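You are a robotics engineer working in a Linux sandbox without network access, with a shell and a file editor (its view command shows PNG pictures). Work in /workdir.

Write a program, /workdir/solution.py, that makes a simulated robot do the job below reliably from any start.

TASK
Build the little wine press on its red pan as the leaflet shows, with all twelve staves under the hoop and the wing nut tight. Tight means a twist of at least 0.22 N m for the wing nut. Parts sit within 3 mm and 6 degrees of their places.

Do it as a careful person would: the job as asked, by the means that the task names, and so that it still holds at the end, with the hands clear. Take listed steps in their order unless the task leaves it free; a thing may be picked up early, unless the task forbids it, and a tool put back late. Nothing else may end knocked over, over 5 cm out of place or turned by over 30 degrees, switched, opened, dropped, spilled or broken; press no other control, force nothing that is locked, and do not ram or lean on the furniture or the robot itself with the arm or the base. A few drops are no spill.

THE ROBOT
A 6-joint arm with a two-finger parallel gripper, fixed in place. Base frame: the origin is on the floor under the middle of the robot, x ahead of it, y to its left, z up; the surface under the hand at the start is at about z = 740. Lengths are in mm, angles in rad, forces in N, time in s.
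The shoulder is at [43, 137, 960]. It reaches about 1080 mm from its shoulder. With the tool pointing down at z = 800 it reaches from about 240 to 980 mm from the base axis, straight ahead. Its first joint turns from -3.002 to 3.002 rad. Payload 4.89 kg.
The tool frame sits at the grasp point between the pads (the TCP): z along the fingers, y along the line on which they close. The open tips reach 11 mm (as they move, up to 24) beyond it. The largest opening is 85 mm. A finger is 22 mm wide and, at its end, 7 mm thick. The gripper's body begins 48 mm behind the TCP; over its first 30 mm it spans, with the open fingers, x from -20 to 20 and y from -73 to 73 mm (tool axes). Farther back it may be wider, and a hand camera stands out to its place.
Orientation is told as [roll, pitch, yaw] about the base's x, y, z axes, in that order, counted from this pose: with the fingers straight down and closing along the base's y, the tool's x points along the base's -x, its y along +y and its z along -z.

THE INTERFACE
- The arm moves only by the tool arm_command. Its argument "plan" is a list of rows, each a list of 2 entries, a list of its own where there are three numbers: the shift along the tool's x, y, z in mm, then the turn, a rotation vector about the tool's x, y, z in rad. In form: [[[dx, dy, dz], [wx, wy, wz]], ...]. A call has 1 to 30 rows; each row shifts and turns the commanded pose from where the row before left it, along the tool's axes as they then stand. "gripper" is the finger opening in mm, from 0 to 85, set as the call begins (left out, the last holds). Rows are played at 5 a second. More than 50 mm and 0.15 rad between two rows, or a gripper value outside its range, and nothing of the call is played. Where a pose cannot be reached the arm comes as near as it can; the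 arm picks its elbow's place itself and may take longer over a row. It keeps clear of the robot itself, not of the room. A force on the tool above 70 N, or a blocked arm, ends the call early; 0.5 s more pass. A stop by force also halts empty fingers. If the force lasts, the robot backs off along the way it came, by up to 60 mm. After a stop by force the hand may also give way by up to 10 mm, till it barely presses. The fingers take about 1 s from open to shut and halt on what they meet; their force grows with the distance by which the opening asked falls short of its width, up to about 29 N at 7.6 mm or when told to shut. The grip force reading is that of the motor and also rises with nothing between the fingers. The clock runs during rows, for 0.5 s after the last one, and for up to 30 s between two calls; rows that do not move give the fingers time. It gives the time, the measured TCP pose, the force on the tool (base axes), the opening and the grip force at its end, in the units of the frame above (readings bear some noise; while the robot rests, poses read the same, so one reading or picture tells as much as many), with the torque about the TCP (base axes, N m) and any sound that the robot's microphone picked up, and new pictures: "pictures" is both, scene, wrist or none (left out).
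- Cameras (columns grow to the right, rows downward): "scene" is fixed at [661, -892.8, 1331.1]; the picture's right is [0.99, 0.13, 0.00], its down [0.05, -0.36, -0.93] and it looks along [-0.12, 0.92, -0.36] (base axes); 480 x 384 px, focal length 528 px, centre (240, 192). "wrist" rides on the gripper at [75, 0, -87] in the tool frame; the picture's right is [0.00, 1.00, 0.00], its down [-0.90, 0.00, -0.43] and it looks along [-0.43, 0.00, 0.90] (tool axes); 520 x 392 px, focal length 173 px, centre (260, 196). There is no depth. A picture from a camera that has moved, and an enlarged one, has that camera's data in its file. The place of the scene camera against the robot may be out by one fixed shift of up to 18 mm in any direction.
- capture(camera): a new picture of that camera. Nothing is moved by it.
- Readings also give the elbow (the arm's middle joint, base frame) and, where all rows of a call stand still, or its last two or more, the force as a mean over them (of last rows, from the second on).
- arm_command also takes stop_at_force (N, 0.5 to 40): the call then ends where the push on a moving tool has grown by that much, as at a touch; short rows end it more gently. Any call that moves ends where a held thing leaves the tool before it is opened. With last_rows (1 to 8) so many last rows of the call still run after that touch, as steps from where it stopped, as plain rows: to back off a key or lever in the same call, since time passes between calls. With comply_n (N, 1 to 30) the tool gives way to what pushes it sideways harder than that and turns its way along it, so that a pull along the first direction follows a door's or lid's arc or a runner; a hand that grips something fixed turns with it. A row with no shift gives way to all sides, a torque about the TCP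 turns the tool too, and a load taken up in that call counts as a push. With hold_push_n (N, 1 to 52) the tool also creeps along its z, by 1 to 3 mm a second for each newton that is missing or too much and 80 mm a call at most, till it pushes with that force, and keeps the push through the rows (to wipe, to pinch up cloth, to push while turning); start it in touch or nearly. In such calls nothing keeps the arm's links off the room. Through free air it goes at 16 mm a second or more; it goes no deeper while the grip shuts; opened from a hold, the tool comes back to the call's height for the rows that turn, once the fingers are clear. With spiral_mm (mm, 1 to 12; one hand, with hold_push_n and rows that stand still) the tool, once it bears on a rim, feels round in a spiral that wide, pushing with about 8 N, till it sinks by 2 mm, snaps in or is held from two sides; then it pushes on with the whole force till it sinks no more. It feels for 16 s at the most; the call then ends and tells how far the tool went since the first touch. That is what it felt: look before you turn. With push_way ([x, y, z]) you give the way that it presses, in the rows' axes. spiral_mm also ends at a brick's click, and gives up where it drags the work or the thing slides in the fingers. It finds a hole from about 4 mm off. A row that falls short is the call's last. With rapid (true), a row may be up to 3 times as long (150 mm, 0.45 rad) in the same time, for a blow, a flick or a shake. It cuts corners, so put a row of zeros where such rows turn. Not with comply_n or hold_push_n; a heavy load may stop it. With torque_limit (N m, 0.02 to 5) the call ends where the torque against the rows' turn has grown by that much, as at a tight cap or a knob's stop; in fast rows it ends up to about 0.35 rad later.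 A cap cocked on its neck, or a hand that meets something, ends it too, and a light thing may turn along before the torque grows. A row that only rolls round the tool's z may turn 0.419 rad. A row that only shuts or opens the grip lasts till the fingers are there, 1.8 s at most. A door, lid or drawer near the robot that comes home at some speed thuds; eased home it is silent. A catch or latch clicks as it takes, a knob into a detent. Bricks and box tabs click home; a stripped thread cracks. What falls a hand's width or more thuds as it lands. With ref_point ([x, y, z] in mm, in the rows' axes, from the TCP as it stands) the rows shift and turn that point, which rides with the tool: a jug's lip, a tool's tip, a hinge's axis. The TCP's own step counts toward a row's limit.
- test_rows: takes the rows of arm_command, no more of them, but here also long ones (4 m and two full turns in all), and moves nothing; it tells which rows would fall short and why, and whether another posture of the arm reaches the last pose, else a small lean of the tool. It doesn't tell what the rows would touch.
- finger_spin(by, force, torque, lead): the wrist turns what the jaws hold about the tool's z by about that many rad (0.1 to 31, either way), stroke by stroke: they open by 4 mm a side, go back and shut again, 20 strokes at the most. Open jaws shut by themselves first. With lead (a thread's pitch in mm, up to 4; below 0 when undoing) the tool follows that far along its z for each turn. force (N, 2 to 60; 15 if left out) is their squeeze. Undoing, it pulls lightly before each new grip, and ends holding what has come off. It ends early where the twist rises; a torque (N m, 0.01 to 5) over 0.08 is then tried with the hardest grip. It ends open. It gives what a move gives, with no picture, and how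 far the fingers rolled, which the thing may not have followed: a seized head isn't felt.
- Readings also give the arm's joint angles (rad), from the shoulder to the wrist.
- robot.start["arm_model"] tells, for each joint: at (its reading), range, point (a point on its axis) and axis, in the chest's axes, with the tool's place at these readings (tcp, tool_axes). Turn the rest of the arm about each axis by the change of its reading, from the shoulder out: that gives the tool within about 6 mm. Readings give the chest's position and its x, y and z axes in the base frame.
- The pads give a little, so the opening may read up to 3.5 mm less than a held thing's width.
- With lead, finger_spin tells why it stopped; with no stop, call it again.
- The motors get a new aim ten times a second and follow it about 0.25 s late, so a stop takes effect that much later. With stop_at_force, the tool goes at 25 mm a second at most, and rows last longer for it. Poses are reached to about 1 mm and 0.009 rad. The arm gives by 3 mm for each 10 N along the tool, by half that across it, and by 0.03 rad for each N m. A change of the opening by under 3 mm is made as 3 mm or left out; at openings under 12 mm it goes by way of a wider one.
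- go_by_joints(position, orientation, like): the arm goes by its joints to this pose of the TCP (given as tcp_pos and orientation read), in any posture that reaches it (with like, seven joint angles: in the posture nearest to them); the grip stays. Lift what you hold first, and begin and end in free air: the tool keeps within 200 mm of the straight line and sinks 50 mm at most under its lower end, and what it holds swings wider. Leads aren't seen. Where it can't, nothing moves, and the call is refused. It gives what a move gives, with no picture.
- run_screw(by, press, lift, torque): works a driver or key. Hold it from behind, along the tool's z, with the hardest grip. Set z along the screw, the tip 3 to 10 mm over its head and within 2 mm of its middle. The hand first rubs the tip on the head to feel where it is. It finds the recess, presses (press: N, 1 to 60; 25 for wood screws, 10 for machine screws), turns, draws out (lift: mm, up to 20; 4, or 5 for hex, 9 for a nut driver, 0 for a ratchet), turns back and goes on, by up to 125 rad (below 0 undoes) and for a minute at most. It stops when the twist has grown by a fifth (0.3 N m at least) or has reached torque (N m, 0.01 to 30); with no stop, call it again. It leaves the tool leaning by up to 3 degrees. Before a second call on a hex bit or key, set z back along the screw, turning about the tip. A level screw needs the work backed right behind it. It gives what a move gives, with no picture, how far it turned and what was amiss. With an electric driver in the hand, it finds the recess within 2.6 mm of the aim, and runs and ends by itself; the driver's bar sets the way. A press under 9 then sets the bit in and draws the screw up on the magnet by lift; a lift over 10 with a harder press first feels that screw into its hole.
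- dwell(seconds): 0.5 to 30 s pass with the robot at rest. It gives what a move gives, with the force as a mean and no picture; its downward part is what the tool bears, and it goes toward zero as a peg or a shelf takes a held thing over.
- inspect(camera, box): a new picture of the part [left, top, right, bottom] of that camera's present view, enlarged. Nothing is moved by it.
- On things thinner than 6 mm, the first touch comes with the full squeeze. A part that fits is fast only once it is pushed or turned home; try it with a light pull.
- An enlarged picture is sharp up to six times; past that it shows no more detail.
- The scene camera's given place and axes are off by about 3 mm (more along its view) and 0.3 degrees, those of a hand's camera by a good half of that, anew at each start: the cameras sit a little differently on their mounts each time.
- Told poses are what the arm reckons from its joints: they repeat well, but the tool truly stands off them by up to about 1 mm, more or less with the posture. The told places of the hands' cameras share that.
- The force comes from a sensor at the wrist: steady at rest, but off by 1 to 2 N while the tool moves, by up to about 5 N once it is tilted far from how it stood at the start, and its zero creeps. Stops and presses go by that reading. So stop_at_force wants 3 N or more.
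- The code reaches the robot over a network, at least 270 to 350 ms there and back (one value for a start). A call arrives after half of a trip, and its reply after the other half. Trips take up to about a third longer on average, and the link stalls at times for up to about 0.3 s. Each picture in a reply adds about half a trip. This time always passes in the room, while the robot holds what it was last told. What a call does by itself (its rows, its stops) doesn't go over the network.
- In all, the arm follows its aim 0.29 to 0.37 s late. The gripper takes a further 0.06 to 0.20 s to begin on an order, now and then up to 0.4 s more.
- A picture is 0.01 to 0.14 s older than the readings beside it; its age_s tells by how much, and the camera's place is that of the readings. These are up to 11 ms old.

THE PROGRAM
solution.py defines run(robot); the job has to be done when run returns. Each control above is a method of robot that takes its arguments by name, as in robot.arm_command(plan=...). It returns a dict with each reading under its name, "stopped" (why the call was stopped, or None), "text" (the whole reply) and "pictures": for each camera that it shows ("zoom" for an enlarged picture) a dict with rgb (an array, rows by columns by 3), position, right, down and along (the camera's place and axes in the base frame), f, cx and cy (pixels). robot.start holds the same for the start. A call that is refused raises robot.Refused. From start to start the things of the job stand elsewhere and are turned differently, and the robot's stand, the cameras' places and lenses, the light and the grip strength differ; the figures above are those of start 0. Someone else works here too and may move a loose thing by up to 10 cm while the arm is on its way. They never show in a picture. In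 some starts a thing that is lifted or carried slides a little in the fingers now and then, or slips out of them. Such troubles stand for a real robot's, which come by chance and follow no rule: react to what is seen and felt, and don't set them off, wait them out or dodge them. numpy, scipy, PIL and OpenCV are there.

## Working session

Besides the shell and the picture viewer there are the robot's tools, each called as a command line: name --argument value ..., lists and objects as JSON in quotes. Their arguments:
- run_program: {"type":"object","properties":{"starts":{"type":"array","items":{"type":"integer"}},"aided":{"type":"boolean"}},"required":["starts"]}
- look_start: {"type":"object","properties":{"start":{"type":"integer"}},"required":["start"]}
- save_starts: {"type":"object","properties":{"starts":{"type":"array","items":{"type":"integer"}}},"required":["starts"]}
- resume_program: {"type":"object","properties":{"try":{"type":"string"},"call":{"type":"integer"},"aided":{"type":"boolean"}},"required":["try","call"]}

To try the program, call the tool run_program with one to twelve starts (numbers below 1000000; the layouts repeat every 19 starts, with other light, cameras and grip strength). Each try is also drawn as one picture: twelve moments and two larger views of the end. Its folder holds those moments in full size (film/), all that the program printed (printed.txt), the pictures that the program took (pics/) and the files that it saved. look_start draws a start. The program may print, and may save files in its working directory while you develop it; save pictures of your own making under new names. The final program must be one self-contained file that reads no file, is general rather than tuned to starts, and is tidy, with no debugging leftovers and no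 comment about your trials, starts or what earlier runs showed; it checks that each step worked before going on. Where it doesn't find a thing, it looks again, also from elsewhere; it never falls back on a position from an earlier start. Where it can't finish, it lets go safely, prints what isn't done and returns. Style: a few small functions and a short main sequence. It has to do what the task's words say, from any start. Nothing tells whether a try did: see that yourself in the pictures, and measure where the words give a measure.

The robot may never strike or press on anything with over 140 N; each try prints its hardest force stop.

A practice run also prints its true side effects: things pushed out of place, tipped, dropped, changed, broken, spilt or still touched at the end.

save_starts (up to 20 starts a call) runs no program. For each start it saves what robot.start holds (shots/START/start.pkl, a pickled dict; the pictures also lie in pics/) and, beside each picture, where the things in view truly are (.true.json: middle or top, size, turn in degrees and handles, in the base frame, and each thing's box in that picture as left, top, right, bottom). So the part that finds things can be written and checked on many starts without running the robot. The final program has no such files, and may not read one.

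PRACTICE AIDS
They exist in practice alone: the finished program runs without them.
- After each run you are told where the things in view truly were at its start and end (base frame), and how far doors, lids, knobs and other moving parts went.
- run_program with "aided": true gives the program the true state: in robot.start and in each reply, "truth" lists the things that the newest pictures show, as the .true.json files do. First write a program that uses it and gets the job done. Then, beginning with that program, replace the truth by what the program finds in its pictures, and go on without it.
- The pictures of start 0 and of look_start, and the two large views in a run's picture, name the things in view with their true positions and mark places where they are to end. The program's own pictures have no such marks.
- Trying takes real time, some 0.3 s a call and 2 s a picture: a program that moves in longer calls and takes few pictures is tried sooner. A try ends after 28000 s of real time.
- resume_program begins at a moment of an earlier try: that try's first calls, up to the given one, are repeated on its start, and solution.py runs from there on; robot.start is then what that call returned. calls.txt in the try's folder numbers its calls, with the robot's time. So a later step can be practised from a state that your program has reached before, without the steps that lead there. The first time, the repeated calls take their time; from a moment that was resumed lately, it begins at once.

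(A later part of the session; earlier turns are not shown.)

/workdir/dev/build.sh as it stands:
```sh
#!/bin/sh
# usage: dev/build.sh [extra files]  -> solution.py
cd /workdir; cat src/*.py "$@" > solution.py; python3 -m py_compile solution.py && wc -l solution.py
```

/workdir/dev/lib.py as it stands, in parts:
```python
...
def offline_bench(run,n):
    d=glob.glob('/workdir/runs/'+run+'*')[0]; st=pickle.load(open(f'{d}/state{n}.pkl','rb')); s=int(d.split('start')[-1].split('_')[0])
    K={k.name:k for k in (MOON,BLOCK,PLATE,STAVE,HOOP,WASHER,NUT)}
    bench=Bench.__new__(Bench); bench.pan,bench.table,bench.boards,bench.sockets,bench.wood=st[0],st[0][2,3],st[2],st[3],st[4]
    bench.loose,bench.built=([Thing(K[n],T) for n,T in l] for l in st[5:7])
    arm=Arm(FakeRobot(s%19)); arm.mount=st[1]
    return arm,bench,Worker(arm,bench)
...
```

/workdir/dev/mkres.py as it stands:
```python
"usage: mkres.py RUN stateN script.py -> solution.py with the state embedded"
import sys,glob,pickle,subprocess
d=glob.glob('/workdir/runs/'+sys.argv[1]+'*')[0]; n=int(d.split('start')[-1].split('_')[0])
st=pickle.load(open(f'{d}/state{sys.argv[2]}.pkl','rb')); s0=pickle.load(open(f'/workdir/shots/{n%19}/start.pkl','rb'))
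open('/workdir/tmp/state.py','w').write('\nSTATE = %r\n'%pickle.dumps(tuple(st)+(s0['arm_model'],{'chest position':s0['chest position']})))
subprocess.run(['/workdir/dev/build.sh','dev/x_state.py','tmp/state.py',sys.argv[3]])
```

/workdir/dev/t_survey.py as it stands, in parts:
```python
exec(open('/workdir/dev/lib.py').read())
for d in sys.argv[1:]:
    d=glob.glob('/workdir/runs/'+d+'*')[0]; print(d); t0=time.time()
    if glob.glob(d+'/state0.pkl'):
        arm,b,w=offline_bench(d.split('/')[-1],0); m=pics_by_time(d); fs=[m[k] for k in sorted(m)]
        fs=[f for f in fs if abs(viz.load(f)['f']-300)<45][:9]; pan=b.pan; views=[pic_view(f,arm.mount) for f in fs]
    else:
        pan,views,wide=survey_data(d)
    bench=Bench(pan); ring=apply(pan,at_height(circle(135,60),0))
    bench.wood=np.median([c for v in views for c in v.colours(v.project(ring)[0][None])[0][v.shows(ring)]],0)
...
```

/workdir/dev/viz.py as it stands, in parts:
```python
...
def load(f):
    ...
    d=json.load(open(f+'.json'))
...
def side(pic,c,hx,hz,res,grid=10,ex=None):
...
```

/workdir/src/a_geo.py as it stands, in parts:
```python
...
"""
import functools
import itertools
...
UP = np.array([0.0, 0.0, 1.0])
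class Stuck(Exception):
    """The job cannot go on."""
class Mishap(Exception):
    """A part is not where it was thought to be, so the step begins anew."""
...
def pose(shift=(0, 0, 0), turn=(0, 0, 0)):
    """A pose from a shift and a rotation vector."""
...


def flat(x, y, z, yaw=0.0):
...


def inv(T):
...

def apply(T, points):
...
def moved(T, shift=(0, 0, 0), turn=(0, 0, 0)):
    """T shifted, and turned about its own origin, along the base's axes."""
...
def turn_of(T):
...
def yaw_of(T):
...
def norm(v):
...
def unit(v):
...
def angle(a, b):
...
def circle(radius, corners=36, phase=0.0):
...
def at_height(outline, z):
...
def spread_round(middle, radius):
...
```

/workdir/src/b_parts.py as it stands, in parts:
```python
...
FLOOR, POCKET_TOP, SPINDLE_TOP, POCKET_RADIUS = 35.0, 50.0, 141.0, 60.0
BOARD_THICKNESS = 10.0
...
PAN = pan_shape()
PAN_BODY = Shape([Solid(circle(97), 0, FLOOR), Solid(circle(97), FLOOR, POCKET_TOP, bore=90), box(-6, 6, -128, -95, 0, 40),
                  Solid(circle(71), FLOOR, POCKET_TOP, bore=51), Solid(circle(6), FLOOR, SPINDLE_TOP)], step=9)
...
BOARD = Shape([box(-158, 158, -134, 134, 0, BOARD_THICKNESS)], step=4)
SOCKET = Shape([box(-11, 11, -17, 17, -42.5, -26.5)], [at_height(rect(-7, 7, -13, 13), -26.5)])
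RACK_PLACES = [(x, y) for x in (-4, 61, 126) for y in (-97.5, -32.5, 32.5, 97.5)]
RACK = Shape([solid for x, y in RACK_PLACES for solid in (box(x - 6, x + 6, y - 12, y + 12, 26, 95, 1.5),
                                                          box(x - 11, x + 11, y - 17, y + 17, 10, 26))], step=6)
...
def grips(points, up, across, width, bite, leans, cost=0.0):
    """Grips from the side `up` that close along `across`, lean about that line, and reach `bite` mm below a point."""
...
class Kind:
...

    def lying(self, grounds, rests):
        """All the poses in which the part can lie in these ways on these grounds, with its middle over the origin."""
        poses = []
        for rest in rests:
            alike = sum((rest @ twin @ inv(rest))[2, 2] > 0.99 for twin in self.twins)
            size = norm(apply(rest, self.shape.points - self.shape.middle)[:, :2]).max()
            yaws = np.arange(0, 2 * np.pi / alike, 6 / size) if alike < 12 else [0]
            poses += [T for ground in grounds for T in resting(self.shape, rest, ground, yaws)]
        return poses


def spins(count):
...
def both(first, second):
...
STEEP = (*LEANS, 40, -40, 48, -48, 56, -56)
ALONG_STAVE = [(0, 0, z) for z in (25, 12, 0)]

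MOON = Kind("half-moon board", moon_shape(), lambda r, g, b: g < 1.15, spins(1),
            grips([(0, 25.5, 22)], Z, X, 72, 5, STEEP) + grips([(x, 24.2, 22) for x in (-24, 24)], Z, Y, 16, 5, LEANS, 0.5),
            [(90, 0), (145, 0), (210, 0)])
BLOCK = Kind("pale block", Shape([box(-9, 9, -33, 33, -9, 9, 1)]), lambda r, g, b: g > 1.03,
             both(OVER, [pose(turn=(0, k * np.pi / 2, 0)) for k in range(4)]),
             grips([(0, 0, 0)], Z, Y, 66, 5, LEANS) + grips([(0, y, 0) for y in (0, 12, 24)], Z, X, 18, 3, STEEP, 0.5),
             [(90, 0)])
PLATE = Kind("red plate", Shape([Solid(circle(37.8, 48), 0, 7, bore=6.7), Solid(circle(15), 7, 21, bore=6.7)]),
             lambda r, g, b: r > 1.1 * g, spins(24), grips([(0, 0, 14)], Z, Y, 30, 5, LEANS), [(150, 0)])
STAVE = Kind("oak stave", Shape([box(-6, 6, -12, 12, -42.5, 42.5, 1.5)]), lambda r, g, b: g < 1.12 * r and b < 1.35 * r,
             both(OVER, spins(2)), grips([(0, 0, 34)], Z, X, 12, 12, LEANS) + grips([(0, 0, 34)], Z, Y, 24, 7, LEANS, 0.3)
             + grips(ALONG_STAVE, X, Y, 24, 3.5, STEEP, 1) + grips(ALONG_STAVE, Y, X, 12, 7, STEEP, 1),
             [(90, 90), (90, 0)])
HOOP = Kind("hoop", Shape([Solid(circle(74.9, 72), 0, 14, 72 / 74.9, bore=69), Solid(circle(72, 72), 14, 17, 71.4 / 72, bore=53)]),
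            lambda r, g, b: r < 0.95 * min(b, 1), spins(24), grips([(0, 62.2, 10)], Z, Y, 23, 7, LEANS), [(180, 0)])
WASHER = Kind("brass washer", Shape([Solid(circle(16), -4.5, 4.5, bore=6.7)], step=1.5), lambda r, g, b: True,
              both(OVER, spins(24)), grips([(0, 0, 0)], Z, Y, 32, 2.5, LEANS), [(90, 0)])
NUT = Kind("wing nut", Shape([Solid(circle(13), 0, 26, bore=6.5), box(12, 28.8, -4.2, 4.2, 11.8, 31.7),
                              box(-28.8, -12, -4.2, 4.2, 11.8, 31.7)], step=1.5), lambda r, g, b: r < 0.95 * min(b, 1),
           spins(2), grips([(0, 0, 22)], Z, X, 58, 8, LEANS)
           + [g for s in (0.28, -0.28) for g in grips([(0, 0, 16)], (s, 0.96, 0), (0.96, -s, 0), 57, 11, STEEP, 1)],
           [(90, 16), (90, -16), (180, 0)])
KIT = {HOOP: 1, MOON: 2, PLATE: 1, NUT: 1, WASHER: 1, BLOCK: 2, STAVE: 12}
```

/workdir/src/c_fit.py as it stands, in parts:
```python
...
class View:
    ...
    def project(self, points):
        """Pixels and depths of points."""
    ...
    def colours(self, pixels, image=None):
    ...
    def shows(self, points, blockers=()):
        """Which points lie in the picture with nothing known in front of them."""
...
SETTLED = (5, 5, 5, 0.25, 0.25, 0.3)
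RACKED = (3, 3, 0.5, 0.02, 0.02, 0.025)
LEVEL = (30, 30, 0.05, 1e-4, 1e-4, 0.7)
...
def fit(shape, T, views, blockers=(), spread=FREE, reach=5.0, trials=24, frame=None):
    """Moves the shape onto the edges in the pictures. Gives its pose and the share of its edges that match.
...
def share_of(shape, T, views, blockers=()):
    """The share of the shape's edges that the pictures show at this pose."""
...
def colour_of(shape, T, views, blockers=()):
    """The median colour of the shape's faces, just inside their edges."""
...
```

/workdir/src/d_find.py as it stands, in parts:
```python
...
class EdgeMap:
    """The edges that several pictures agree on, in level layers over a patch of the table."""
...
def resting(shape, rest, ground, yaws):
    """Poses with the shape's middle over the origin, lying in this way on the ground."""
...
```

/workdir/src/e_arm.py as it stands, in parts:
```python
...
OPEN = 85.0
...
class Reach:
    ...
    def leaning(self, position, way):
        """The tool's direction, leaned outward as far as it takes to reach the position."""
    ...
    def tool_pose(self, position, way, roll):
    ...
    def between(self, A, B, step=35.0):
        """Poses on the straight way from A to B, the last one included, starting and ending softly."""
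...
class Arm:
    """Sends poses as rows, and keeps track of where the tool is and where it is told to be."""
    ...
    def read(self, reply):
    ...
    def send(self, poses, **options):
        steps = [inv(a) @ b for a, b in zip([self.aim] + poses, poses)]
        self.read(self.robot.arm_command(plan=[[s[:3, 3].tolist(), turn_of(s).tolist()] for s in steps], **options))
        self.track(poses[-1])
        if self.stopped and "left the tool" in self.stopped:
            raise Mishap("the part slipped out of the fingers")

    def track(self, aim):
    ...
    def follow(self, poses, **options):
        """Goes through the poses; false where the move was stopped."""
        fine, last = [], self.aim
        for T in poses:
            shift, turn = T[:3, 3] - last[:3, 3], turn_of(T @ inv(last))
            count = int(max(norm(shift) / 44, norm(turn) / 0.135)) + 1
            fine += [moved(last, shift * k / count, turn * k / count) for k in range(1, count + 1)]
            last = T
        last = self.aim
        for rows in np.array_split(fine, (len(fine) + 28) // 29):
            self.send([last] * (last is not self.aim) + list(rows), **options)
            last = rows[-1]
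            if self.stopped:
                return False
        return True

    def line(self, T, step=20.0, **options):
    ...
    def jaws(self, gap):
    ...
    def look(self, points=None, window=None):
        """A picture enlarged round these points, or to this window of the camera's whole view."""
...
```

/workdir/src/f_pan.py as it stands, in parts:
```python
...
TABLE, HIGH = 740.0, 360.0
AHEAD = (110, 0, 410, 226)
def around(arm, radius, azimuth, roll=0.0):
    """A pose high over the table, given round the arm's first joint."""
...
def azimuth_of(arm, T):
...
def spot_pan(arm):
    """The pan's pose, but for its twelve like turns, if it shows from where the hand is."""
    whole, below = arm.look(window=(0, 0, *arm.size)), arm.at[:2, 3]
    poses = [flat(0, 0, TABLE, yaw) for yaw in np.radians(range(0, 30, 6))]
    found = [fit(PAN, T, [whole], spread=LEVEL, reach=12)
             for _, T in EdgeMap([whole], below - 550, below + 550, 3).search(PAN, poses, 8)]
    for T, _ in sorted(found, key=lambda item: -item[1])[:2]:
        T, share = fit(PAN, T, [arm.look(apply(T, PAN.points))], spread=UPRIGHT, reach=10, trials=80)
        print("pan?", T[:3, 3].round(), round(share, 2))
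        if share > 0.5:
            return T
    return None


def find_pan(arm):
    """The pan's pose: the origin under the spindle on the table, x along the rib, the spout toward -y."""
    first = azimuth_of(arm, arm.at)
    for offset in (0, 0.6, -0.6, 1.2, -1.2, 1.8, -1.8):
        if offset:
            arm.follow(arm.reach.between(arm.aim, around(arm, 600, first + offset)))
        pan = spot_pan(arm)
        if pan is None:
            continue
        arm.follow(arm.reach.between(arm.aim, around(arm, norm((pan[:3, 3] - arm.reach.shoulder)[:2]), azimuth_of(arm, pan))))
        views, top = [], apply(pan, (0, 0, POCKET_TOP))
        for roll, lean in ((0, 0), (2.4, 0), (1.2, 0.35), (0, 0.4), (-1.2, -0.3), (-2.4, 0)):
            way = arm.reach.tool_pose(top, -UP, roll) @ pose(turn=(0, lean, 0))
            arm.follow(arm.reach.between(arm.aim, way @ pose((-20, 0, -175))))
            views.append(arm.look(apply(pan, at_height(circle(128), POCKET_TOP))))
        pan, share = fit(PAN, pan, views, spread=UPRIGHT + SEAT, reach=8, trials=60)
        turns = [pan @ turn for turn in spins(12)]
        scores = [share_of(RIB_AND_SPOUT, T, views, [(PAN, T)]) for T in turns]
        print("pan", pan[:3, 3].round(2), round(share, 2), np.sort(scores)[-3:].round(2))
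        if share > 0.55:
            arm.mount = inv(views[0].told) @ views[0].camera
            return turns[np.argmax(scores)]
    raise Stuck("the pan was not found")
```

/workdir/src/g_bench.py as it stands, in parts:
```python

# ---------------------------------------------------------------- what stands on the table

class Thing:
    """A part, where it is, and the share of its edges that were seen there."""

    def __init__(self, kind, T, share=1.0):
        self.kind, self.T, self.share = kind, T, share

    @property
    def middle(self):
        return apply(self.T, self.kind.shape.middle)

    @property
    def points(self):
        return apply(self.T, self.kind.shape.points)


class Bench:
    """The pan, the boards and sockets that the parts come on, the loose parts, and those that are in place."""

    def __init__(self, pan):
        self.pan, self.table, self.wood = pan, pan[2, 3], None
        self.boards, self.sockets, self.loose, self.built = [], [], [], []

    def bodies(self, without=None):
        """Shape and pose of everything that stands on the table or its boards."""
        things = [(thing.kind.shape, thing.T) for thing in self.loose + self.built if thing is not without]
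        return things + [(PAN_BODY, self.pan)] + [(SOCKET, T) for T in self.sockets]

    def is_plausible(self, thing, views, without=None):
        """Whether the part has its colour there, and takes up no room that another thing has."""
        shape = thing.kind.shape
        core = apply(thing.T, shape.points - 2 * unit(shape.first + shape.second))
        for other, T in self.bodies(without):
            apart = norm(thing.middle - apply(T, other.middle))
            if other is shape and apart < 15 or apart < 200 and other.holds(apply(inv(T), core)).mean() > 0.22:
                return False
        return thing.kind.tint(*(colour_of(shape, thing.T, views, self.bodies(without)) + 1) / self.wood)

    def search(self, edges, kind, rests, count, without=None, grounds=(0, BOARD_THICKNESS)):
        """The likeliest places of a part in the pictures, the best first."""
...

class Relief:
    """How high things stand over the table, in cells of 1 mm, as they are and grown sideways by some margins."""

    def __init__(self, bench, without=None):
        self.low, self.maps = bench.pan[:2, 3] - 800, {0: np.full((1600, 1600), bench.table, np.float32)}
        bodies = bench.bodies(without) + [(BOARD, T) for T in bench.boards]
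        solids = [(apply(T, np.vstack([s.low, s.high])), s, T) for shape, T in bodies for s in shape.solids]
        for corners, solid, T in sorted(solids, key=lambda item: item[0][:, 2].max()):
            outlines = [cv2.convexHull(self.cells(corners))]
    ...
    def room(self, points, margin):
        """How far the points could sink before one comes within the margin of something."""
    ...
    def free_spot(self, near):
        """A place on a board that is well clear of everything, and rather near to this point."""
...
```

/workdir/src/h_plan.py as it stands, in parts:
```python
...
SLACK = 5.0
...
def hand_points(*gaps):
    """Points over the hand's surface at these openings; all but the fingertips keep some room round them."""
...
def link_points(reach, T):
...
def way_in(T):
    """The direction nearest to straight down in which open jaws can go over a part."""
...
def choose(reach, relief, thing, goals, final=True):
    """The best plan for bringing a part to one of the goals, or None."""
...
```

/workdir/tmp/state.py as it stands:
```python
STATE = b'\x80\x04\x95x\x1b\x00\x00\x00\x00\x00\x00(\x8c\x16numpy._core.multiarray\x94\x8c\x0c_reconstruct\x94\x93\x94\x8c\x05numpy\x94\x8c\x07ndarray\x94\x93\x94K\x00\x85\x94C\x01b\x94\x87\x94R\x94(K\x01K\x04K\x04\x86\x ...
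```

View /workdir/tmp/a.png

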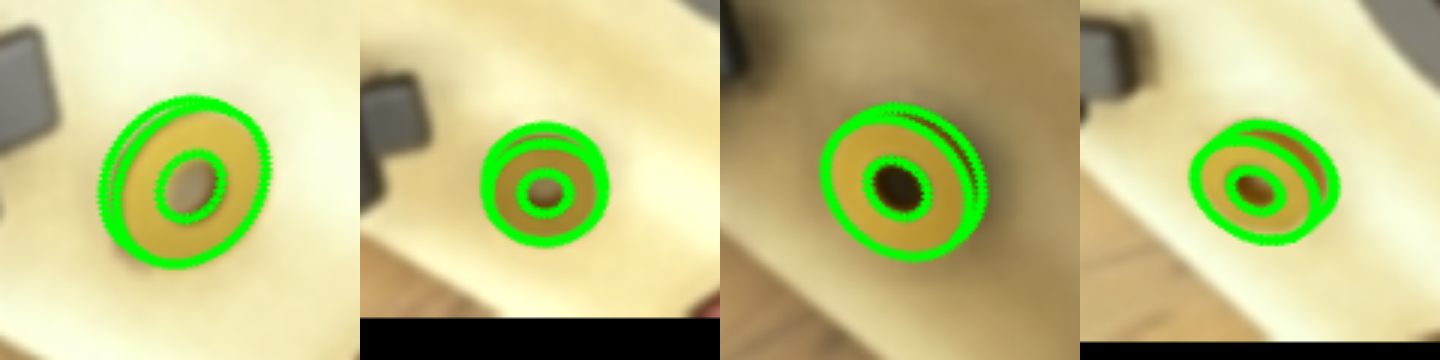

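```bash
cd /workdir && cp -r src tmp/src_021 && python3 - <<'E'
def sub(f,a,b):
    s=open(f).read(); assert a in s,(f,a); open(f,'w').write(s.replace(a,b))
s=open('src/g_bench.py').read()
relief=s[s.index('class Relief:'):]
open('src/g_bench.py','w').write('''

# ---------------------------------------------------------------- what stands on the table

class Thing:
    """A part, where it is, the share of its edges that were seen there, and whether the fingers lacked room round it."""

    def __init__(self, kind, T, share=1.0):
        self.kind, self.T, self.share, self.cramped = kind, T, share, False

    @property
    def middle(self):
        return apply(self.T, self.kind.shape.middle)

    @property
    def points(self):
        return apply(self.T, self.kind.shape.points)


class Bench:
    """The pan, the boards and sockets that the parts come on, the loose parts, and those that are in place.

    `mirages` are places where a part seemed to be, but a closer look showed none.
    """

    def __init__(self, pan):
        self.pan, self.table, self.wood = pan, pan[2, 3], None
        self.boards, self.sockets, self.loose, self.built, self.mirages = [], [], [], [], []

    def bodies(self, without=None):
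        """Shape and pose of everything that stands on the table or its boards."""
        things = [(thing.kind.shape, thing.T) for thing in self.loose + self.built if thing is not without]
        return things + [(PAN_BODY, self.pan)] + [(SOCKET, T) for T in self.sockets]

    def on_pan(self, point):
        return norm((point - self.pan[:3, 3])[:2]) < 100

    def move_pan(self, pan):
        for thing in self.built:
            thing.T = pan @ inv(self.pan) @ thing.T
        self.pan = pan

    def leeway(self, thing):
        """How far a part may be from where it is thought to be: a stave in its socket has little play."""
        return RACKED if any(norm(T[:3, 3] - thing.middle) < 6 for T in self.sockets) else SETTLED

    def is_plausible(self, thing, views, without=None):
        """Whether the part has its colour there, and takes up no room that another thing has."""
        shape = thing.kind.shape
        core = apply(thing.T, shape.points - 2 * unit(shape.first + shape.second))
        for other, T in self.bodies(without):
            apart = norm(thing.middle - apply(T, other.middle))
            if other is shape and apart < 15 or apart < 200 and other.holds(apply(inv(T), core)).mean() > 0.22:
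                return False
        return thing.kind.tint(*(colour_of(shape, thing.T, views, self.bodies(without)) + 1) / self.wood)

    def merit(self, thing):
        """How much a sighting counts: less far from the boards, and less where one proved false before."""
        aside = min(norm(np.maximum(np.abs(apply(inv(T), thing.middle)) - BOARD.high, 0)[:2]) for T in self.boards)
        return thing.share - min(0.2, aside / 1000) - 0.15 * sum(norm(thing.middle - point) < 20 for point in self.mirages)

    def search(self, edges, kind, rests, count, without=None, grounds=(0, BOARD_THICKNESS)):
        """The likeliest places of a part in the pictures, `count` for each way that it may lie."""
        relief, found = Relief(self, without), []

        def is_possible(thing):
            stands = relief.room(thing.points, 3) < 8 and thing.points[:, 2].min() > self.table - 8
            return stands and self.is_plausible(thing, edges.views, without)

        for rest in rests:
            peaks = edges.search(kind.shape, kind.lying(self.table + np.array(grounds), rest), 12 * count)
            for thing in itertools.islice(filter(is_possible, (Thing(kind, T) for _, T in peaks)), count):
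                found.append(Thing(kind, *fit(kind.shape, thing.T, edges.views, self.bodies(without), SETTLED, 9)))
        return list(filter(is_possible, found))

    def find_boards(self, views):
        """Notes the board with the staves' sockets, and the other one."""
        edges = EdgeMap(views, self.pan[:2, 3] - 650, self.pan[:2, 3] + 650, 4)
        peaks = edges.search(BOARD, [flat(0, 0, self.table, yaw) for yaw in np.arange(0, np.pi, 0.03)], 12)
        fits = [(score, *fit(BOARD, T, views, (), LEVEL, 8)) for score, T in peaks]
        boards = [T for _, T, _ in sorted(fits, key=lambda item: -item[0] - item[2])]
        racks = [fit(RACK, T, views, (), LEVEL, 8) for T in both(boards, spins(2)) + self.boards[:1]]
        rack = max(racks, key=lambda item: item[1])[0]
        self.boards = [rack] + [T for T in boards if norm(T[:3, 3] - rack[:3, 3]) > 260][:1]
        self.sockets = [rack @ pose((x, y, 52.5)) for x, y in RACK_PLACES]
        print("boards", [T[:2, 3].round().tolist() for T in self.boards], np.sort([r[1] for r in racks])[-3:].round(2))  #D

    def find_parts(self, views, thorough):
        """Notes all the parts that are not yet built in."""
        racked = [Thing(STAVE, T) for T in self.sockets]
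        self.loose = [thing for thing in self.loose if self.on_pan(thing.middle)] + racked
        shares = [fit(STAVE.shape, thing.T, views, self.bodies(thing), RACKED, 3)[1] for thing in racked]
        print("racked", np.round(np.sort(shares), 2).tolist())  #D
        for thing, share in zip(racked, shares):
            if share < 0.38:
                self.loose.remove(thing)
        edges = EdgeMap(views, self.pan[:2, 3] - 650, self.pan[:2, 3] + 650, 2)
        for kind, count in KIT.items():
            count -= sum(thing.kind is kind for thing in self.loose + self.built)
            if count > 0:
                found = self.search(edges, kind, kind.rests if thorough or kind is NUT else kind.rests[:1], 3 + 3 * count)
                found.sort(key=self.merit, reverse=True)
                self.loose += itertools.islice((thing for thing in found if self.is_plausible(thing, views)), count)
                print(kind.name, [round(float(self.merit(t)), 2) for t in found if t in self.loose or self.is_plausible(t, views)][:count + 1], end="; ")  #D
        print()  #D


'''+relief)
sub('src/b_parts.py','''    def lying(self, grounds, rests):
        """All the poses in which the part can lie in these ways on these grounds, with its middle over the origin."""
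        poses = []
        for rest in rests:
            alike = sum((rest @ twin @ inv(rest))[2, 2] > 0.99 for twin in self.twins)
            size = norm(apply(rest, self.shape.points - self.shape.middle)[:, :2]).max()
            yaws = np.arange(0, 2 * np.pi / alike, 6 / size) if alike < 12 else [0]
            poses += [T for ground in grounds for T in resting(self.shape, rest, ground, yaws)]
        return poses
''','''    def lying(self, grounds, rest):
        """All the poses in which the part can lie in this way on these grounds, with its middle over the origin."""
        alike = sum((rest @ twin @ inv(rest))[2, 2] > 0.99 for twin in self.twins)
        size = norm(apply(rest, self.shape.points - self.shape.middle)[:, :2]).max()
        yaws = np.arange(0, 2 * np.pi / alike, 6 / size) if alike < 12 else [0]
        return [T for ground in grounds for T in resting(self.shape, rest, ground, yaws)]
''')
sub('src/b_parts.py','ALONG_STAVE = [(0, 0, z) for z in (25, 12, 0)]','ALONG_STAVE = [(0, 0, z) for z in (25, 31, 19, 12, 6, 0)]')
sub('src/b_parts.py','KIT = {','HUB_GRIP = grips([(0, 0, 17)], Z, Y, 26, 8, [0])[0]\nKIT = {')
sub('src/e_arm.py','''        self.read(self.robot.arm_command(plan=[[s[:3, 3].tolist(), turn_of(s).tolist()] for s in steps], **options))
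''','''        try:
            self.read(self.robot.arm_command(plan=[[s[:3, 3].tolist(), turn_of(s).tolist()] for s in steps], **options))
        except self.robot.Refused as refusal:
            raise Mishap(f"a move was refused ({refusal})") from refusal
''')
sub('src/e_arm.py','''"""Goes through the poses; false where the move was stopped."""''','''"""Goes through the poses; false where the move was stopped or fell short."""''')
sub('src/e_arm.py','''            if self.stopped:
                return False
        return True''','''            if self.stopped or norm((self.at - last)[:3, 3]) > 15:
                return False
        return True''')
sub('src/f_pan.py','''round(share, 2))
        if share > 0.5:''','''round(share, 2))  #D
        if share > 0.5:''')
sub('src/f_pan.py','''np.sort(scores)[-3:].round(2))''','''np.sort(scores)[-3:].round(2))  #D''')
E
cat > src/i_work.py <<'E'


# ---------------------------------------------------------------- handling parts

def say(arm, *items):  #D
    print("%4.0f" % arm.reply["time"], *(np.round(i, 2).tolist() if isinstance(i, (float, np.ndarray, np.floating)) else i for i in items))  #D
def offset(A, B):  #D
    return np.r_[(inv(A) @ B)[:3, 3], np.degrees(turn_of(inv(A) @ B))].round(1).tolist()  #D
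ONE_VIEW = (5, 5, 1, 0.03, 0.03, 0.3)
SLID = (0.3, 0.3, 3, 0.005, 0.005, 0.005)
SWUNG = (3, 1.5, 4, 0.08, 0.12, 0.02)
NEARLY = (1.5, 1.5, 0.5, 1e-4, 1e-4, 0.01)
SEATED = (2, 2, 0.7, 0.01, 0.01, 0.1)
THREADED = (0.5, 0.5, 2, 0.005, 0.005, 0.3)
TILTS = [pose(turn=turn) for turn in ((0.3, 0, 0), (-0.3, 0, 0), (0, 0.3, 0), (0, -0.3, 0), (0.7, 0, 0))]
NUT_START, NUT_SEAT, PITCH, TWIST = 120.5, 110.0, 1.9, 0.42


class Worker:
    """Finds, takes and sets down parts."""

    def __init__(self, arm, bench):
        self.arm, self.bench = arm, bench
        self.surveys, self.stale = [], True
        self.load = self.held = self.width = None

    def travel(self, goal, **options):
        """Goes up, over everything on the way, and down to the goal."""
        arm, relief = self.arm, Relief(self.bench, self.load)
        body = hand_points(round(arm.gap), round(options.get("gripper", arm.gap)))
        if self.load:
            body = np.vstack([body, apply(self.held, self.load.kind.shape.points)])
        path = [arm.aim] + arm.reach.between(arm.aim, goal)
        needs = []
        for T in path:
            points = np.vstack([apply(T, body), link_points(arm.reach, T)])
            needs.append(T[2, 3] - min(0, relief.room(points, 25) - 20, points[:, 2].min() - self.bench.table - 65))
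        needs = ndimage.maximum_filter1d(needs, 3)
        heights = np.minimum(np.maximum.accumulate(needs), np.maximum.accumulate(needs[::-1])[::-1])
        path = [arm.reach.tool_pose(np.r_[T[:2, 3], z], T[:3, 2], arm.reach.roll(T)) for T, z in zip(path, heights)]
        if not arm.follow(path + [goal], **options):
            raise Mishap(f"the arm did not get there ({arm.stopped})")

    def rise(self):
        arm = self.arm
        arm.line(arm.reach.tool_pose(np.r_[arm.aim[:2, 3], TABLE + HIGH], arm.aim[:3, 2], arm.reach.roll(arm.aim)), 40)

    def sweep(self):
        """Pictures of the table on both sides of the pan, each time from other places."""
        arm, pan, count, views = self.arm, self.bench.pan, len(self.surveys), []
        radius, azimuth = norm((pan[:3, 3] - arm.reach.shoulder)[:2]), azimuth_of(arm, pan)
        self.rise()
        for k in range(-4 - (count > 0), 5 + (count > 0)):
            outward = (60, 220)[(k + count) % 2] - 50 * (count // 2 % 3)
            arm.follow(arm.reach.between(arm.aim, around(arm, radius + outward, azimuth + 0.2 * k)))
            views.append(arm.look(window=AHEAD))
        return views

    def take_stock(self):
        """Looks the table over and notes what is on it."""
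        bench, views = self.bench, self.sweep()
        share = share_of(PAN, bench.pan, views, [(thing.kind.shape, thing.T) for thing in bench.built])
        say(self.arm, "stock", share)  #D
        if share < 0.35:
            bench.move_pan(find_pan(self.arm))
        ring = apply(bench.pan, at_height(circle(135, 60), 0))
        bench.wood = np.median([c for v in views for c in v.colours(v.project(ring)[0][None])[0][v.shows(ring)]], 0)
        bench.find_boards(views)
        bench.find_parts(views, thorough=bool(self.surveys))
        self.surveys.append(views)
        self.stale = False

    def look_at(self, middle, radius, side, roll=0.0):
        """A picture of what lies round a point, with the TCP set off from it by `side` (tool axes)."""
        arm = self.arm
        T = arm.reach.tool_pose(middle - side[2] * UP, -UP, roll)
        self.travel(arm.reach.tool_pose(middle + T[:3, :3] @ side, T[:3, 2], roll), gripper=OPEN)
        return arm.look(spread_round(middle, radius))

    def examine(self, thing, roll, views=()):
        """Looks at a part from aside and brings its pose up to date. Gives the picture, or None if it is not there."""
        shape, blockers = thing.kind.shape, self.bench.bodies(thing)
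        if angle(self.arm.reach.leaning(thing.middle + 60 * UP, -UP), -UP) > 0.6:
            return None
        view = self.look_at(thing.middle, shape.radius + 15, (-80, 40, -150), roll)
        spread = np.minimum(self.bench.leeway(thing), SETTLED if views else ONE_VIEW)
        T = fit(shape, thing.T, [view, *views], blockers, spread, 6, 60)[0]
        share = fit(shape, T, [view], blockers, NEARLY, 2)[1]
        say(self.arm, "seen", thing.kind.name, share, offset(thing.T, T))  #D
        if share < 0.6:
            return None
        thing.T = T
        return view

    def find_again(self, thing):
        """Looks for a part round where it last was, for choice where the table has changed. Gives a close picture."""
        bench, kind, last = self.bench, thing.kind, thing.middle
        middle = np.r_[last[:2], bench.table]
        views = [self.look_at(middle, 230, (x - 75, y, -330)) for x, y in ((110, -80), (110, 80), (0, 110), (0, -110))]
        edges = EdgeMap(views, middle[:2] - 220, middle[:2] + 220, 2)

        def novelty(guess):
            return bench.merit(guess) - 0.7 * (norm(guess.middle - last) > 25) * share_of(kind.shape, guess.T, self.surveys[0])

        for rests, grounds, count in ((kind.rests, (0, 10, 26), 4), (kind.rests + both(TILTS, kind.rests), (0, 10, 35, 50, 65, 85), 2)):
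            found = [guess for guess in bench.search(edges, kind, rests, count, thing, grounds) if guess.share > 0.4]
            found.sort(key=novelty, reverse=True)
            say(self.arm, "candidates", [(round(float(t.share), 2), round(float(novelty(t)), 2), t.middle.round().tolist()) for t in found[:3]])  #D
            for guess in found[:2]:
                thing.T = guess.T
                view = self.examine(thing, 0.0, views)
                if view:
                    return view
                bench.mirages.append(guess.middle)
        bench.mirages.append(last)
        bench.loose.remove(thing)
        self.stale = True
        raise Mishap("it is not near where it was")

    def spare_places(self, thing):
        """Lists of places where a part can be set aside: first upright, then in the other ways that it can lie."""
        bench, kind = self.bench, thing.kind
        x, y, z = Relief(bench, thing).free_spot(self.arm.reach.shoulder)
        yaws = np.radians(range(0, 360, 30))
        places = [[moved(T, (x, y, 0)) for T in resting(kind.shape, rest, z, yaws)] for rest in kind.rests]
        if kind is STAVE:
            others = [other.middle for other in bench.loose if other is not thing]
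            places[0] = [T for T in bench.sockets if all(norm(T[:3, 3] - middle) > 20 for middle in others)]
        return places

    def plan_for(self, thing, goals):
        """A plan that brings the part to one of the goals if it stands upright, or else to a spare place."""
        reach, relief = self.arm.reach, Relief(self.bench, thing)
        upright = max(T[2, 2] for T in both([thing.T], thing.kind.twins)) > 0.8
        plan = upright and choose(reach, relief, thing, goals)
        for places in [] if plan else self.spare_places(thing):
            plan = plan or choose(reach, relief, thing, places, final=False)
        return plan

    def pick(self, thing, goals):
        """Takes the part. Gives the plan for it."""
        arm, bench, shape = self.arm, self.bench, thing.kind.shape
        plan = choose(arm.reach, Relief(bench, thing), thing, goals)
        views = [self.examine(thing, arm.reach.roll(plan.tool) if plan else 0.0) or self.find_again(thing)]
        for _ in range(3):
            plan = self.plan_for(thing, goals)
            thing.cramped = not plan
            if not plan:
                raise Mishap("the fingers find no room round it")
            say(arm, "plan", plan.final, plan.cost, "width", plan.grip.width, "tilts", [round(np.degrees(angle(T[:3, 2], -UP))) for T in (plan.tool, plan.goal @ plan.grip.tool)])  #D
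            self.travel(moved(plan.tool, -45 * way_in(plan.tool)), gripper=min(OPEN, plan.grip.width + 2 * SLACK))
            views.append(arm.look(thing.points))
            T = fit(shape, plan.start, views, bench.bodies(thing), bench.leeway(thing), 3, 60)[0]
            share = share_of(shape, T, views[-1:], bench.bodies(thing))
            say(arm, "last", share, offset(plan.start, T))  #D
            if share < 0.55:
                raise Mishap("it is no longer there")
            thing.T = T
            if angle(T[2, :3], plan.start[2, :3]) < 0.05 and norm((T - plan.start)[:3, 3]) < 3:
                break
        self.grasp(thing, plan.grip)
        return plan

    def grasp(self, thing, grip):
        arm, tool = self.arm, thing.T @ grip.tool
        arm.line(moved(tool, -30 * way_in(tool)))
        arm.line(tool, 8, stop_at_force=8)
        if norm((arm.at - tool)[:3, 3]) > 3:
            say(arm, "touched", offset(tool, arm.at))  #D
            raise Mishap("the fingers met something")
        arm.jaws(0)
        self.load, self.width = thing, grip.width
        self.held = pose((inv(arm.at) @ tool)[:3, 3] * [1, 0, 1]) @ inv(grip.tool)
        say(arm, "grip", arm.gap, offset(tool, arm.at))  #D
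        if not (self.holds() and arm.line(moved(tool, 25 * UP), 10, stop_at_force=14)):
            self.let_go()
            raise Mishap("it does not come away in the fingers")

    def holds(self):
        return self.load is not None and -6 < self.arm.gap - self.width < 1.5

    def line_up(self, goal):
        """The tool's pose that brings the held part to the goal, by what one picture shows of both."""
        arm, bench, shape = self.arm, self.bench, self.load.kind.shape
        guide, T = min([(PAN, bench.pan)] + [(SOCKET, T) for T in bench.sockets], key=lambda g: norm((g[1] - goal)[:2, 3]))
        guided = guide is PAN and bench.on_pan(goal[:3, 3]) or norm((T - goal)[:3, 3]) < 1
        view = arm.look(np.vstack([apply(arm.at @ self.held, shape.points), *[apply(T, guide.points)] * int(guided)]))
        frame = arm.at.copy()
        frame[:3, 0], frame[:3, 2] = np.cross(frame[:3, 1], way_in(frame)), way_in(frame)
        slid = fit(shape, arm.at @ self.held, [view], bench.bodies(self.load), SLID, 5, 60, frame)
        swung = fit(shape, slid[0], [view], bench.bodies(self.load), SWUNG, 12, 60, frame)
        part, share = swung if swung[1] > slid[1] + 0.15 else slid
        say(arm, "held", slid[1], swung[1], "gap", arm.gap, offset(np.eye(4), inv(arm.at) @ part @ inv(self.held)))  #D
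        if share < 0.4 or not self.holds():
            raise Mishap("it does not sit in the fingers as it should")
        self.held = inv(arm.at) @ part
        if guided:
            seen, share = fit(guide, T, [view], [(t.kind.shape, t.T) for t in bench.built] + [(shape, part)], NEARLY, 3)
            say(arm, "guide", share, offset(T, seen))  #D
            if share < 0.45:
                self.stale = True
                raise Mishap("its place has moved")
            goal = seen @ inv(T) @ goal
        return goal @ inv(self.held)

    def lower(self, goal):
        """Lowers the held part till it bears at the goal; where it lands on a rim, it feels its way in."""
        arm, bench = self.arm, self.bench
        lowest = apply(goal, self.load.kind.shape.points)[:, 2].min()
        height = bench.table + (SPINDLE_TOP + 8 if bench.on_pan(goal[:3, 3]) else 45) - lowest
        for _ in range(3):
            self.travel(moved(goal @ inv(self.held), height * UP))
            tool = self.line_up(goal)
            arm.line(moved(tool, height * UP))
            arm.line(moved(tool, -5 * UP), 5, stop_at_force=6)
            say(arm, "down", (arm.at - tool)[:3, 3], arm.reply["ft_force"], bool(arm.stopped))  #D
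            for feel in ({}, {"spiral_mm": 3}):
                if (arm.at - tool)[2, 3] > 5:
                    arm.send([arm.aim] * 12, hold_push_n=8, push_way=(-arm.aim[2, :3]).tolist(), **feel)
                    arm.aim = arm.at
                    say(arm, "spiral" if feel else "push", (arm.at - tool)[:3, 3], arm.reply["ft_force"], str(arm.stopped)[:50])  #D
            if (arm.at - tool)[2, 3] < 5:
                return
        raise Mishap("it does not go into its place")

    def let_go(self):
        arm = self.arm
        self.load.T, self.load = arm.at @ self.held, None
        arm.jaws(max(arm.gap, self.width) + SLACK + 1.5)
        arm.line(moved(arm.aim, -45 * way_in(arm.aim)), 10)

    def free_hand(self):
        """Sets down on a free spot, as it hangs, what the hand still holds after a mishap."""
        arm = self.arm
        if self.load:
            arm.send([arm.aim] * 3)
            if arm.gap > 4:
                points = apply(arm.at @ self.held, self.load.kind.shape.points)
                spot = Relief(self.bench, self.load).free_spot(arm.reach.shoulder)
                tool = moved(arm.at, spot - [*points[:, :2].mean(0), points[:, 2].min()])
                self.travel(arm.reach.tool_pose(tool[:3, 3] + 40 * UP, tool[:3, 2], arm.reach.roll(arm.at)))
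                arm.line(moved(arm.aim, -60 * UP), 5, stop_at_force=6)
            self.let_go()

    def is_placed(self, thing, goal):
        """Whether a picture shows the part at the goal."""
        shape, view = thing.kind.shape, self.arm.look(thing.points)
        thing.T, share = fit(shape, moved(goal, (*(thing.T - goal)[:2, 3], 0)), [view], self.bench.bodies(thing), SEATED, 3)
        miss = inv(goal) @ thing.T
        say(self.arm, "lies", share, offset(goal, thing.T))  #D
        turned = norm(turn_of(miss)) > 0.08 and thing.kind in (MOON, BLOCK, STAVE)
        return share > 0.55 and norm(miss[:3, 3]) < 2.3 and not turned

    def next_part(self, kind):
        """The loose part of this kind that is nearest to the pan, if any has room round it."""
        found = [thing for thing in self.bench.loose if thing.kind is kind]
        if not found:
            self.stale = True
            raise Mishap("none was found")
        return min(found, key=lambda thing: (thing.cramped, norm(thing.middle - self.bench.pan[:3, 3])))

    def install(self, kind, places):
        """Brings a part of this kind to one of these places on the pan."""
        bench, thing = self.bench, None
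        for attempt in range(1, 11):
            try:
                self.free_hand()
                if self.stale:
                    self.take_stock()
                thing = thing if thing in bench.loose and not thing.cramped else self.next_part(kind)
                plan = self.pick(thing, both([bench.pan], places))
                self.lower(plan.goal)
                self.let_go()
                if plan.final and self.is_placed(thing, plan.goal):
                    bench.loose.remove(thing)
                    return bench.built.append(thing)
            except Mishap as mishap:
                print(f"{kind.name}: {mishap}; trying again")
                self.stale |= attempt % 3 == 0
        raise Stuck(f"the {kind.name} could not be put in its place")

    def turn_nut(self, nut):
        """Takes the wing nut by its hub, turns it on by up to half a turn and lets go. Gives the twist that it took."""
        arm, roll = self.arm, self.arm.reach.roll
        tool = min(both(both([nut.T], NUT.twins), [HUB_GRIP.tool]), key=lambda T: abs(roll(T) + 1.2))
        if not arm.follow(arm.reach.between(arm.aim, tool), gripper=68.0):
            raise Stuck("the fingers met something beside the wing nut")
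        zero = arm.reply["moment"][2]
        arm.jaws(0)
        start, turns = arm.aim, np.linspace(0, min(np.pi, 2.2 - roll(tool)), 30)[1:]
        bears = not arm.follow([start @ flat(0, 0, PITCH * turn / (2 * np.pi), turn) for turn in turns], torque_limit=0.25)
        say(arm, "turn", roll(tool), roll(arm.at), arm.reply["moment"][2] - zero, arm.reply["ft_force"], arm.gap, bears)  #D
        for _ in range(24 * bears):
            if arm.reply["moment"][2] - zero < TWIST and roll(arm.aim) < 2.85:
                arm.send([arm.aim @ flat(0, 0, 0, 0.05)] * 3)
                say(arm, "more", roll(arm.at), arm.reply["moment"][2] - zero, arm.gap)  #D
        twist, nut.T = arm.reply["moment"][2] - zero, nut.T @ flat(0, 0, 0, roll(tool) - roll(arm.at))
        arm.jaws(68)
        return twist

    def tighten(self):
        """Screws the wing nut down till it is tight on the washer."""
        arm, bench, nut = self.arm, self.bench, self.bench.built[-1]
        self.travel(arm.reach.tool_pose(nut.middle + 60 * UP, -UP, arm.reach.roll(arm.aim)), gripper=68.0)
        for _ in range(24):
            twist = self.turn_nut(nut)
            guess = flat(*bench.pan[:2, 3], nut.T[2, 3] - PITCH / 2, yaw_of(nut.T))
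            view = arm.look(nut.points)
            fits = [fit(NUT.shape, guess @ flat(0, 0, 0, lag), [view], bench.bodies(nut), THREADED, 5, 40) for lag in (0, 0.3, 0.6)]
            nut.T, share = max(fits, key=lambda item: item[1])
            say(arm, "nut", share, offset(bench.pan, nut.T), offset(guess, nut.T)[-1])  #D
            nut.T = flat(*nut.T[:3, 3], yaw_of(nut.T))
            if twist >= TWIST:
                if nut.T[2, 3] - bench.table > NUT_SEAT + 3.5:
                    raise Stuck("the wing nut binds before it is down")
                return print(f"The wing nut is tight, at {twist:.2f} N m.")
        raise Stuck("the wing nut does not become tight")


# ---------------------------------------------------------------- the job

STEPS = ([(MOON, [flat(0, 0, FLOOR, yaw)]) for yaw in (0, np.pi)]
         + [(BLOCK, [flat(x, 0, FLOOR + 36.8)]) for x in (-27.2, 27.2)]
         + [(PLATE, [flat(0, 0, FLOOR + 45.8)])]
         + [(STAVE, [turn @ flat(POCKET_RADIUS, 0, FLOOR + 42.5)]) for turn in spins(12)]
         + [(HOOP, [flat(0, 0, 106)]), (WASHER, [flat(0, 0, 106)]), (NUT, both([flat(0, 0, NUT_START)], spins(12)[:6]))])


def run(robot):
    arm, worker = Arm(robot), None
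    to_do = [kind.name for kind, _ in STEPS] + ["tightening the wing nut"]
    try:
        worker = Worker(arm, Bench(find_pan(arm)))
        for kind, places in STEPS:
            save_state(worker)  #D
            worker.install(kind, places)
            to_do.pop(0)
        worker.tighten()
    except (Stuck, Mishap) as trouble:
        print(f"Stopped: {trouble}. Not done: {', '.join(to_do)}.")
    finally:
        for step in (worker.free_hand, worker.rise) if worker else ():
            with contextlib.suppress(Mishap):
                step()
E
sed -i 's/^import functools/import contextlib\nimport functools/' src/a_geo.py
cat > dev/x_state.py <<'E'

import pickle
KINDS = {k.name: k for k in (MOON, BLOCK, PLATE, STAVE, HOOP, WASHER, NUT)}
def save_state(w):
    arm, bench = w.arm, w.bench
    pickle.dump((bench.pan, arm.mount, bench.boards, bench.sockets, bench.wood, [(t.kind.name,t.T) for t in bench.loose], [(t.kind.name,t.T) for t in bench.built]), open('state%d.pkl'%len(bench.built),'wb'))
    say(arm, "== step", len(bench.built))
def load_state(robot, data):
    st = pickle.loads(data)
    robot.start["arm_model"] = st[7]; 
    if "wrist" not in robot.start.get("pictures", {}):
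        robot.start["pictures"] = robot.capture(camera="wrist")["pictures"]
    for k, v in st[8].items(): robot.start.setdefault(k, v)
    arm = Arm(robot); arm.mount = st[1]
    bench = Bench(st[0]); bench.boards, bench.sockets, bench.wood = st[2], st[3], st[4]
    bench.loose, bench.built = ([Thing(KINDS[n], T) for n, T in l] for l in st[5:7])
    w = Worker(arm, bench); w.stale = False; w.surveys = [[]]
    return arm, bench, w
E
cat > dev/x_r.py <<'E'

def run(robot):
    arm, bench, w = load_state(robot, STATE)
    for kind, places in STEPS[len(bench.built):]:
        w.install(kind, places)
    w.tighten()
    w.rise()
E
python3 - <<'E'
s=open('/workdir/dev/lib.py').read()
s=s.replace("bench=Bench.__new__(Bench); bench.pan,bench.table,bench.boards,bench.sockets,bench.wood=st[0],st[0][2,3],st[2],st[3],st[4]","bench=Bench(st[0]); bench.boards,bench.sockets,bench.wood=st[2],st[3],st[4]")
open('/workdir/dev/lib.py','w').write(s)
E
python3 dev/mkres.py 018_start76 17 dev/x_r.py; python3 -c "exec(open('/workdir/dev/lib.py').read()); print(HUB_GRIP.tool)"; python3 dev/t_survey.py 018_start39
```

```text
1325 solution.py
[[-1.          0.          0.          0.        ]
 [ 0.          1.          0.          0.        ]
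 [ 0.          0.         -1.         32.70877125]
 [ 0.          0.          0.          1.        ]]
/workdir/runs/018_start39
boards [[609.0, -338.0], [200.0, -797.0]] [0.19 0.2  0.52]
racked [0.54, 0.55, 0.57, 0.6, 0.61, 0.61, 0.64, 0.65, 0.66, 0.69, 0.71, 0.75]
hoop [0.67, 0.21]; half-moon board [0.64, 0.59, 0.21]; red plate [0.67, 0.01]; wing nut [0.57, 0.35]; brass washer [0.61, 0.31]; pale block [0.84, 0.74, 0.3]; 
9 48
[[0.82, 0.71, 0.56], [0.69, 0.55, 0.43], [1.02, 1.0, 0.96]]
[('hoop', [244, -767, 757], 1), ('half-m', [71, -778, 765], 1), ('half-m', [152, -676, 765], 0), ('red pl', [228, -954, 759], 1), ('wing n', [101, -859, 762], 91), ('brass ', [159, -881, 752], 4), ('pale b', [480, -268, 756], 2), ('pale b', [624, -189, 760], 2)]
```

resume_program --try "018_start76" --call 313

```text
start 76: the program ran to its end; ended at 1089 s after 123 calls; force stops 0; side effects: none; picture: runs/022_start76/film.png
truly, at the start (base frame, mm): press pan middle [513.0, 454.0, 810.0], turned 129.0 degrees; oak stave middle [276.0, 797.0, 792.0], turned -49.0 degrees; oak stave middle [319.0, 748.0, 792.0], turned -49.0 degrees; oak stave middle [362.0, 699.0, 792.0], turned -49.0 degrees; oak stave middle [404.0, 650.0, 792.0], turned -49.0 degrees; oak stave middle [227.0, 754.0, 792.0], turned -49.0 degrees; oak stave middle [270.0, 705.0, 792.0], turned -49.0 degrees; oak stave middle [313.0, 656.0, 792.0], turned -49.0 degrees; oak stave middle [356.0, 607.0, 792.0], turned -49.0 degrees; oak stave middle [178.0, 711.0, 792.0], turned -49.0 degrees; oak stave middle [221.0, 662.0, 792.0], turned -49.0 degrees; oak stave middle [264.0, 613.0, 792.0], turned -49.0 degrees; oak stave middle [307.0, 564.0, 792.0], turned -49.0 degrees; half-moon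 board middle [545.0, 165.0, 766.0], turned -41.0 degrees; pale block middle [202.0, 599.0, 759.0], turned -171.0 degrees; half-moon board middle [679.0, 32.0, 766.0], turned 125.0 degrees
truly, at the end (base frame, mm): press pan middle [513.0, 454.0, 810.0], turned 129.0 degrees; oak stave middle [522.0, 501.0, 817.0], turned 159.0 degrees; oak stave middle [557.0, 423.0, 817.0], turned -111.0 degrees; oak stave middle [479.0, 388.0, 817.0], turned 159.0 degrees; oak stave middle [445.0, 466.0, 817.0], turned -111.0 degrees; oak stave middle [548.0, 482.0, 817.0], turned 129.0 degrees; oak stave middle [539.0, 398.0, 817.0], turned -141.0 degrees; oak stave middle [455.0, 407.0, 817.0], turned 129.0 degrees; oak stave middle [462.0, 491.0, 817.0], turned -141.0 degrees; oak stave middle [491.0, 504.0, 817.0], turned -171.0 degrees; oak stave middle [561.0, 454.0, 817.0], turned -81.0 degrees; oak stave middle [442.0, 435.0, 817.0], turned -81.0 degrees; half-moon board middle [480.0, 428.0, 791.0], turned 129.0 degrees; pale block middle [518.0, 423.0, 812.0], turned -52.0 degrees; half-moon board middle [521.0, 461.0, 791.0], turned -51.0 degrees; pale block middle [484.0, 466.0, 812.0], turned -50.0 degrees
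, 0.1, -1.1, -0.5, 3.3]
 788 plan True 0.08 width 32 tilts [3, 0]
 791 last 0.86 [0.1, 0.0, 0.0, -0.9, -2.6, 1.3]
 797 grip 32.1 [0.2, 0.6, 0.1, -0.1, 0.1, 0.2]
 803 held 0.81 0.85 gap 32.1 [-0.1, 0.1, -0.7, -0.1, -0.0, -0.0]
 803 guide 0.7 [0.1, -0.3, 0.4, -0.0, -0.0, -0.0]
 808 down [0.04, -0.03, -0.07] [1.1, -0.7, 0.2] True
 811 lies 0.95 [0.5, 0.6, 0.1, -0.0, 0.0, -0.1]
 815 seen wing nut 0.74 [-0.2, -0.3, 0.0, 0.1, 0.5, 0.8]
 815 plan True 0.02 width 58 tilts [0, 0]
 819 last 0.8 [-0.0, 0.0, -0.0, -0.1, 0.1, -0.5]
 824 grip 58.1 [0.1, -0.3, -0.1, 0.1, 0.3, 0.1]
 830 held 0.77 0.79 gap 58.1 [-0.1, 0.4, -0.3, -0.1, -0.0, 0.0]
 830 guide 0.68 [0.2, -0.1, 0.3, 0.0, 0.0, 0.1]
 834 down [0.1, 0.07, 0.49] [0.9, -0.8, 1.1] True
 838 lies 0.81 [-0.2, 0.5, -0.0, -0.1, 0.0, -0.1]
 853 turn -1.68 1.47 0.0 [4.1, -2.9, 0.0] 25.9 False
 855 nut 0.8 [0.0, -0.1, 120.5, -0.0, 0.0, -0.1] 0.5
 871 turn -1.68 1.47 0.03 [3.1, -3.3, 0.0] 25.9 False
 873 nut 0.8 [-0.0, -0.1, 119.4, -0.0, -0.0, 179.7] 0.0
 889 turn -1.68 1.47 0.04 [4.4, -3.0, 0.2] 25.9 False
 892 nut 0.78 [-0.1, -0.0, 118.7, -0.0, -0.0, 0.1] 0.9
 908 turn -1.68 1.46 0.02 [3.9, -3.4, 0.1] 25.9 False
 911 nut 0.79 [-0.1, -0.2, 117.7, -0.0, -0.0, 179.2] -0.7
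 927 turn -1.67 1.48 0.07 [4.4, -3.3, 0.3] 25.9 False
 929 nut 0.79 [-0.1, -0.0, 116.9, 0.0, -0.0, -0.8] 0.2
 945 turn -1.67 1.48 0.01 [3.9, -3.4, 0.0] 25.9 False
 947 nut 0.8 [-0.0, 0.0, 116.2, -0.0, -0.0, 179.0] 0.2
 963 turn -1.66 1.49 0.03 [0.3, -3.6, -0.2] 25.9 False
 965 nut 0.8 [0.0, -0.1, 115.0, 0.0, -0.0, -1.2] 0.3
 981 turn -1.66 1.48 0.04 [3.9, -3.7, -0.1] 25.9 False
 984 nut 0.8 [-0.1, -0.2, 114.0, -0.0, 0.0, 179.1] 0.5
1000 turn -1.67 1.48 0.02 [1.4, -2.8, 0.2] 25.9 False
1002 nut 0.8 [-0.1, -0.4, 113.3, 0.0, -0.0, -1.5] -0.3
1018 turn -1.66 1.49 0.06 [1.4, -3.0, -0.2] 25.9 False
1020 nut 0.81 [-0.1, 0.1, 112.3, -0.0, 0.0, 178.7] 0.4
1036 turn -1.66 1.49 0.04 [3.9, -3.4, 0.5] 25.9 False
1039 nut 0.82 [0.0, -0.1, 111.7, 0.0, -0.0, -1.7] -0.2
1055 turn -1.65 1.49 0.14 [0.7, -3.8, 0.2] 25.9 False
1057 nut 0.81 [-0.0, -0.3, 110.8, -0.0, -0.0, 178.7] 0.6
1069 turn -1.66 -1.03 -0.19 [1.5, -0.7, 0.3] 24.0 True
1071 more -0.99 0.26 24.0
1072 more -0.94 0.25 24.0
1074 more -0.89 0.31 24.0
1075 more -0.84 0.35 24.0
1077 more -0.79 0.28 24.3
1078 more -0.74 0.3 24.3
1080 more -0.69 0.28 24.8
1081 more -0.65 0.33 25.1
1083 more -0.6 0.4 25.7
1084 more -0.55 0.48 25.7
1086 nut 0.77 [0.4, -0.1, 110.5, 0.1, 0.0, 147.1] 31.8
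The wing nut is tight, at 0.48 N m.
```

```bash
cd /workdir && dev/build.sh dev/x_state.py
```

```text
1316 solution.py
```

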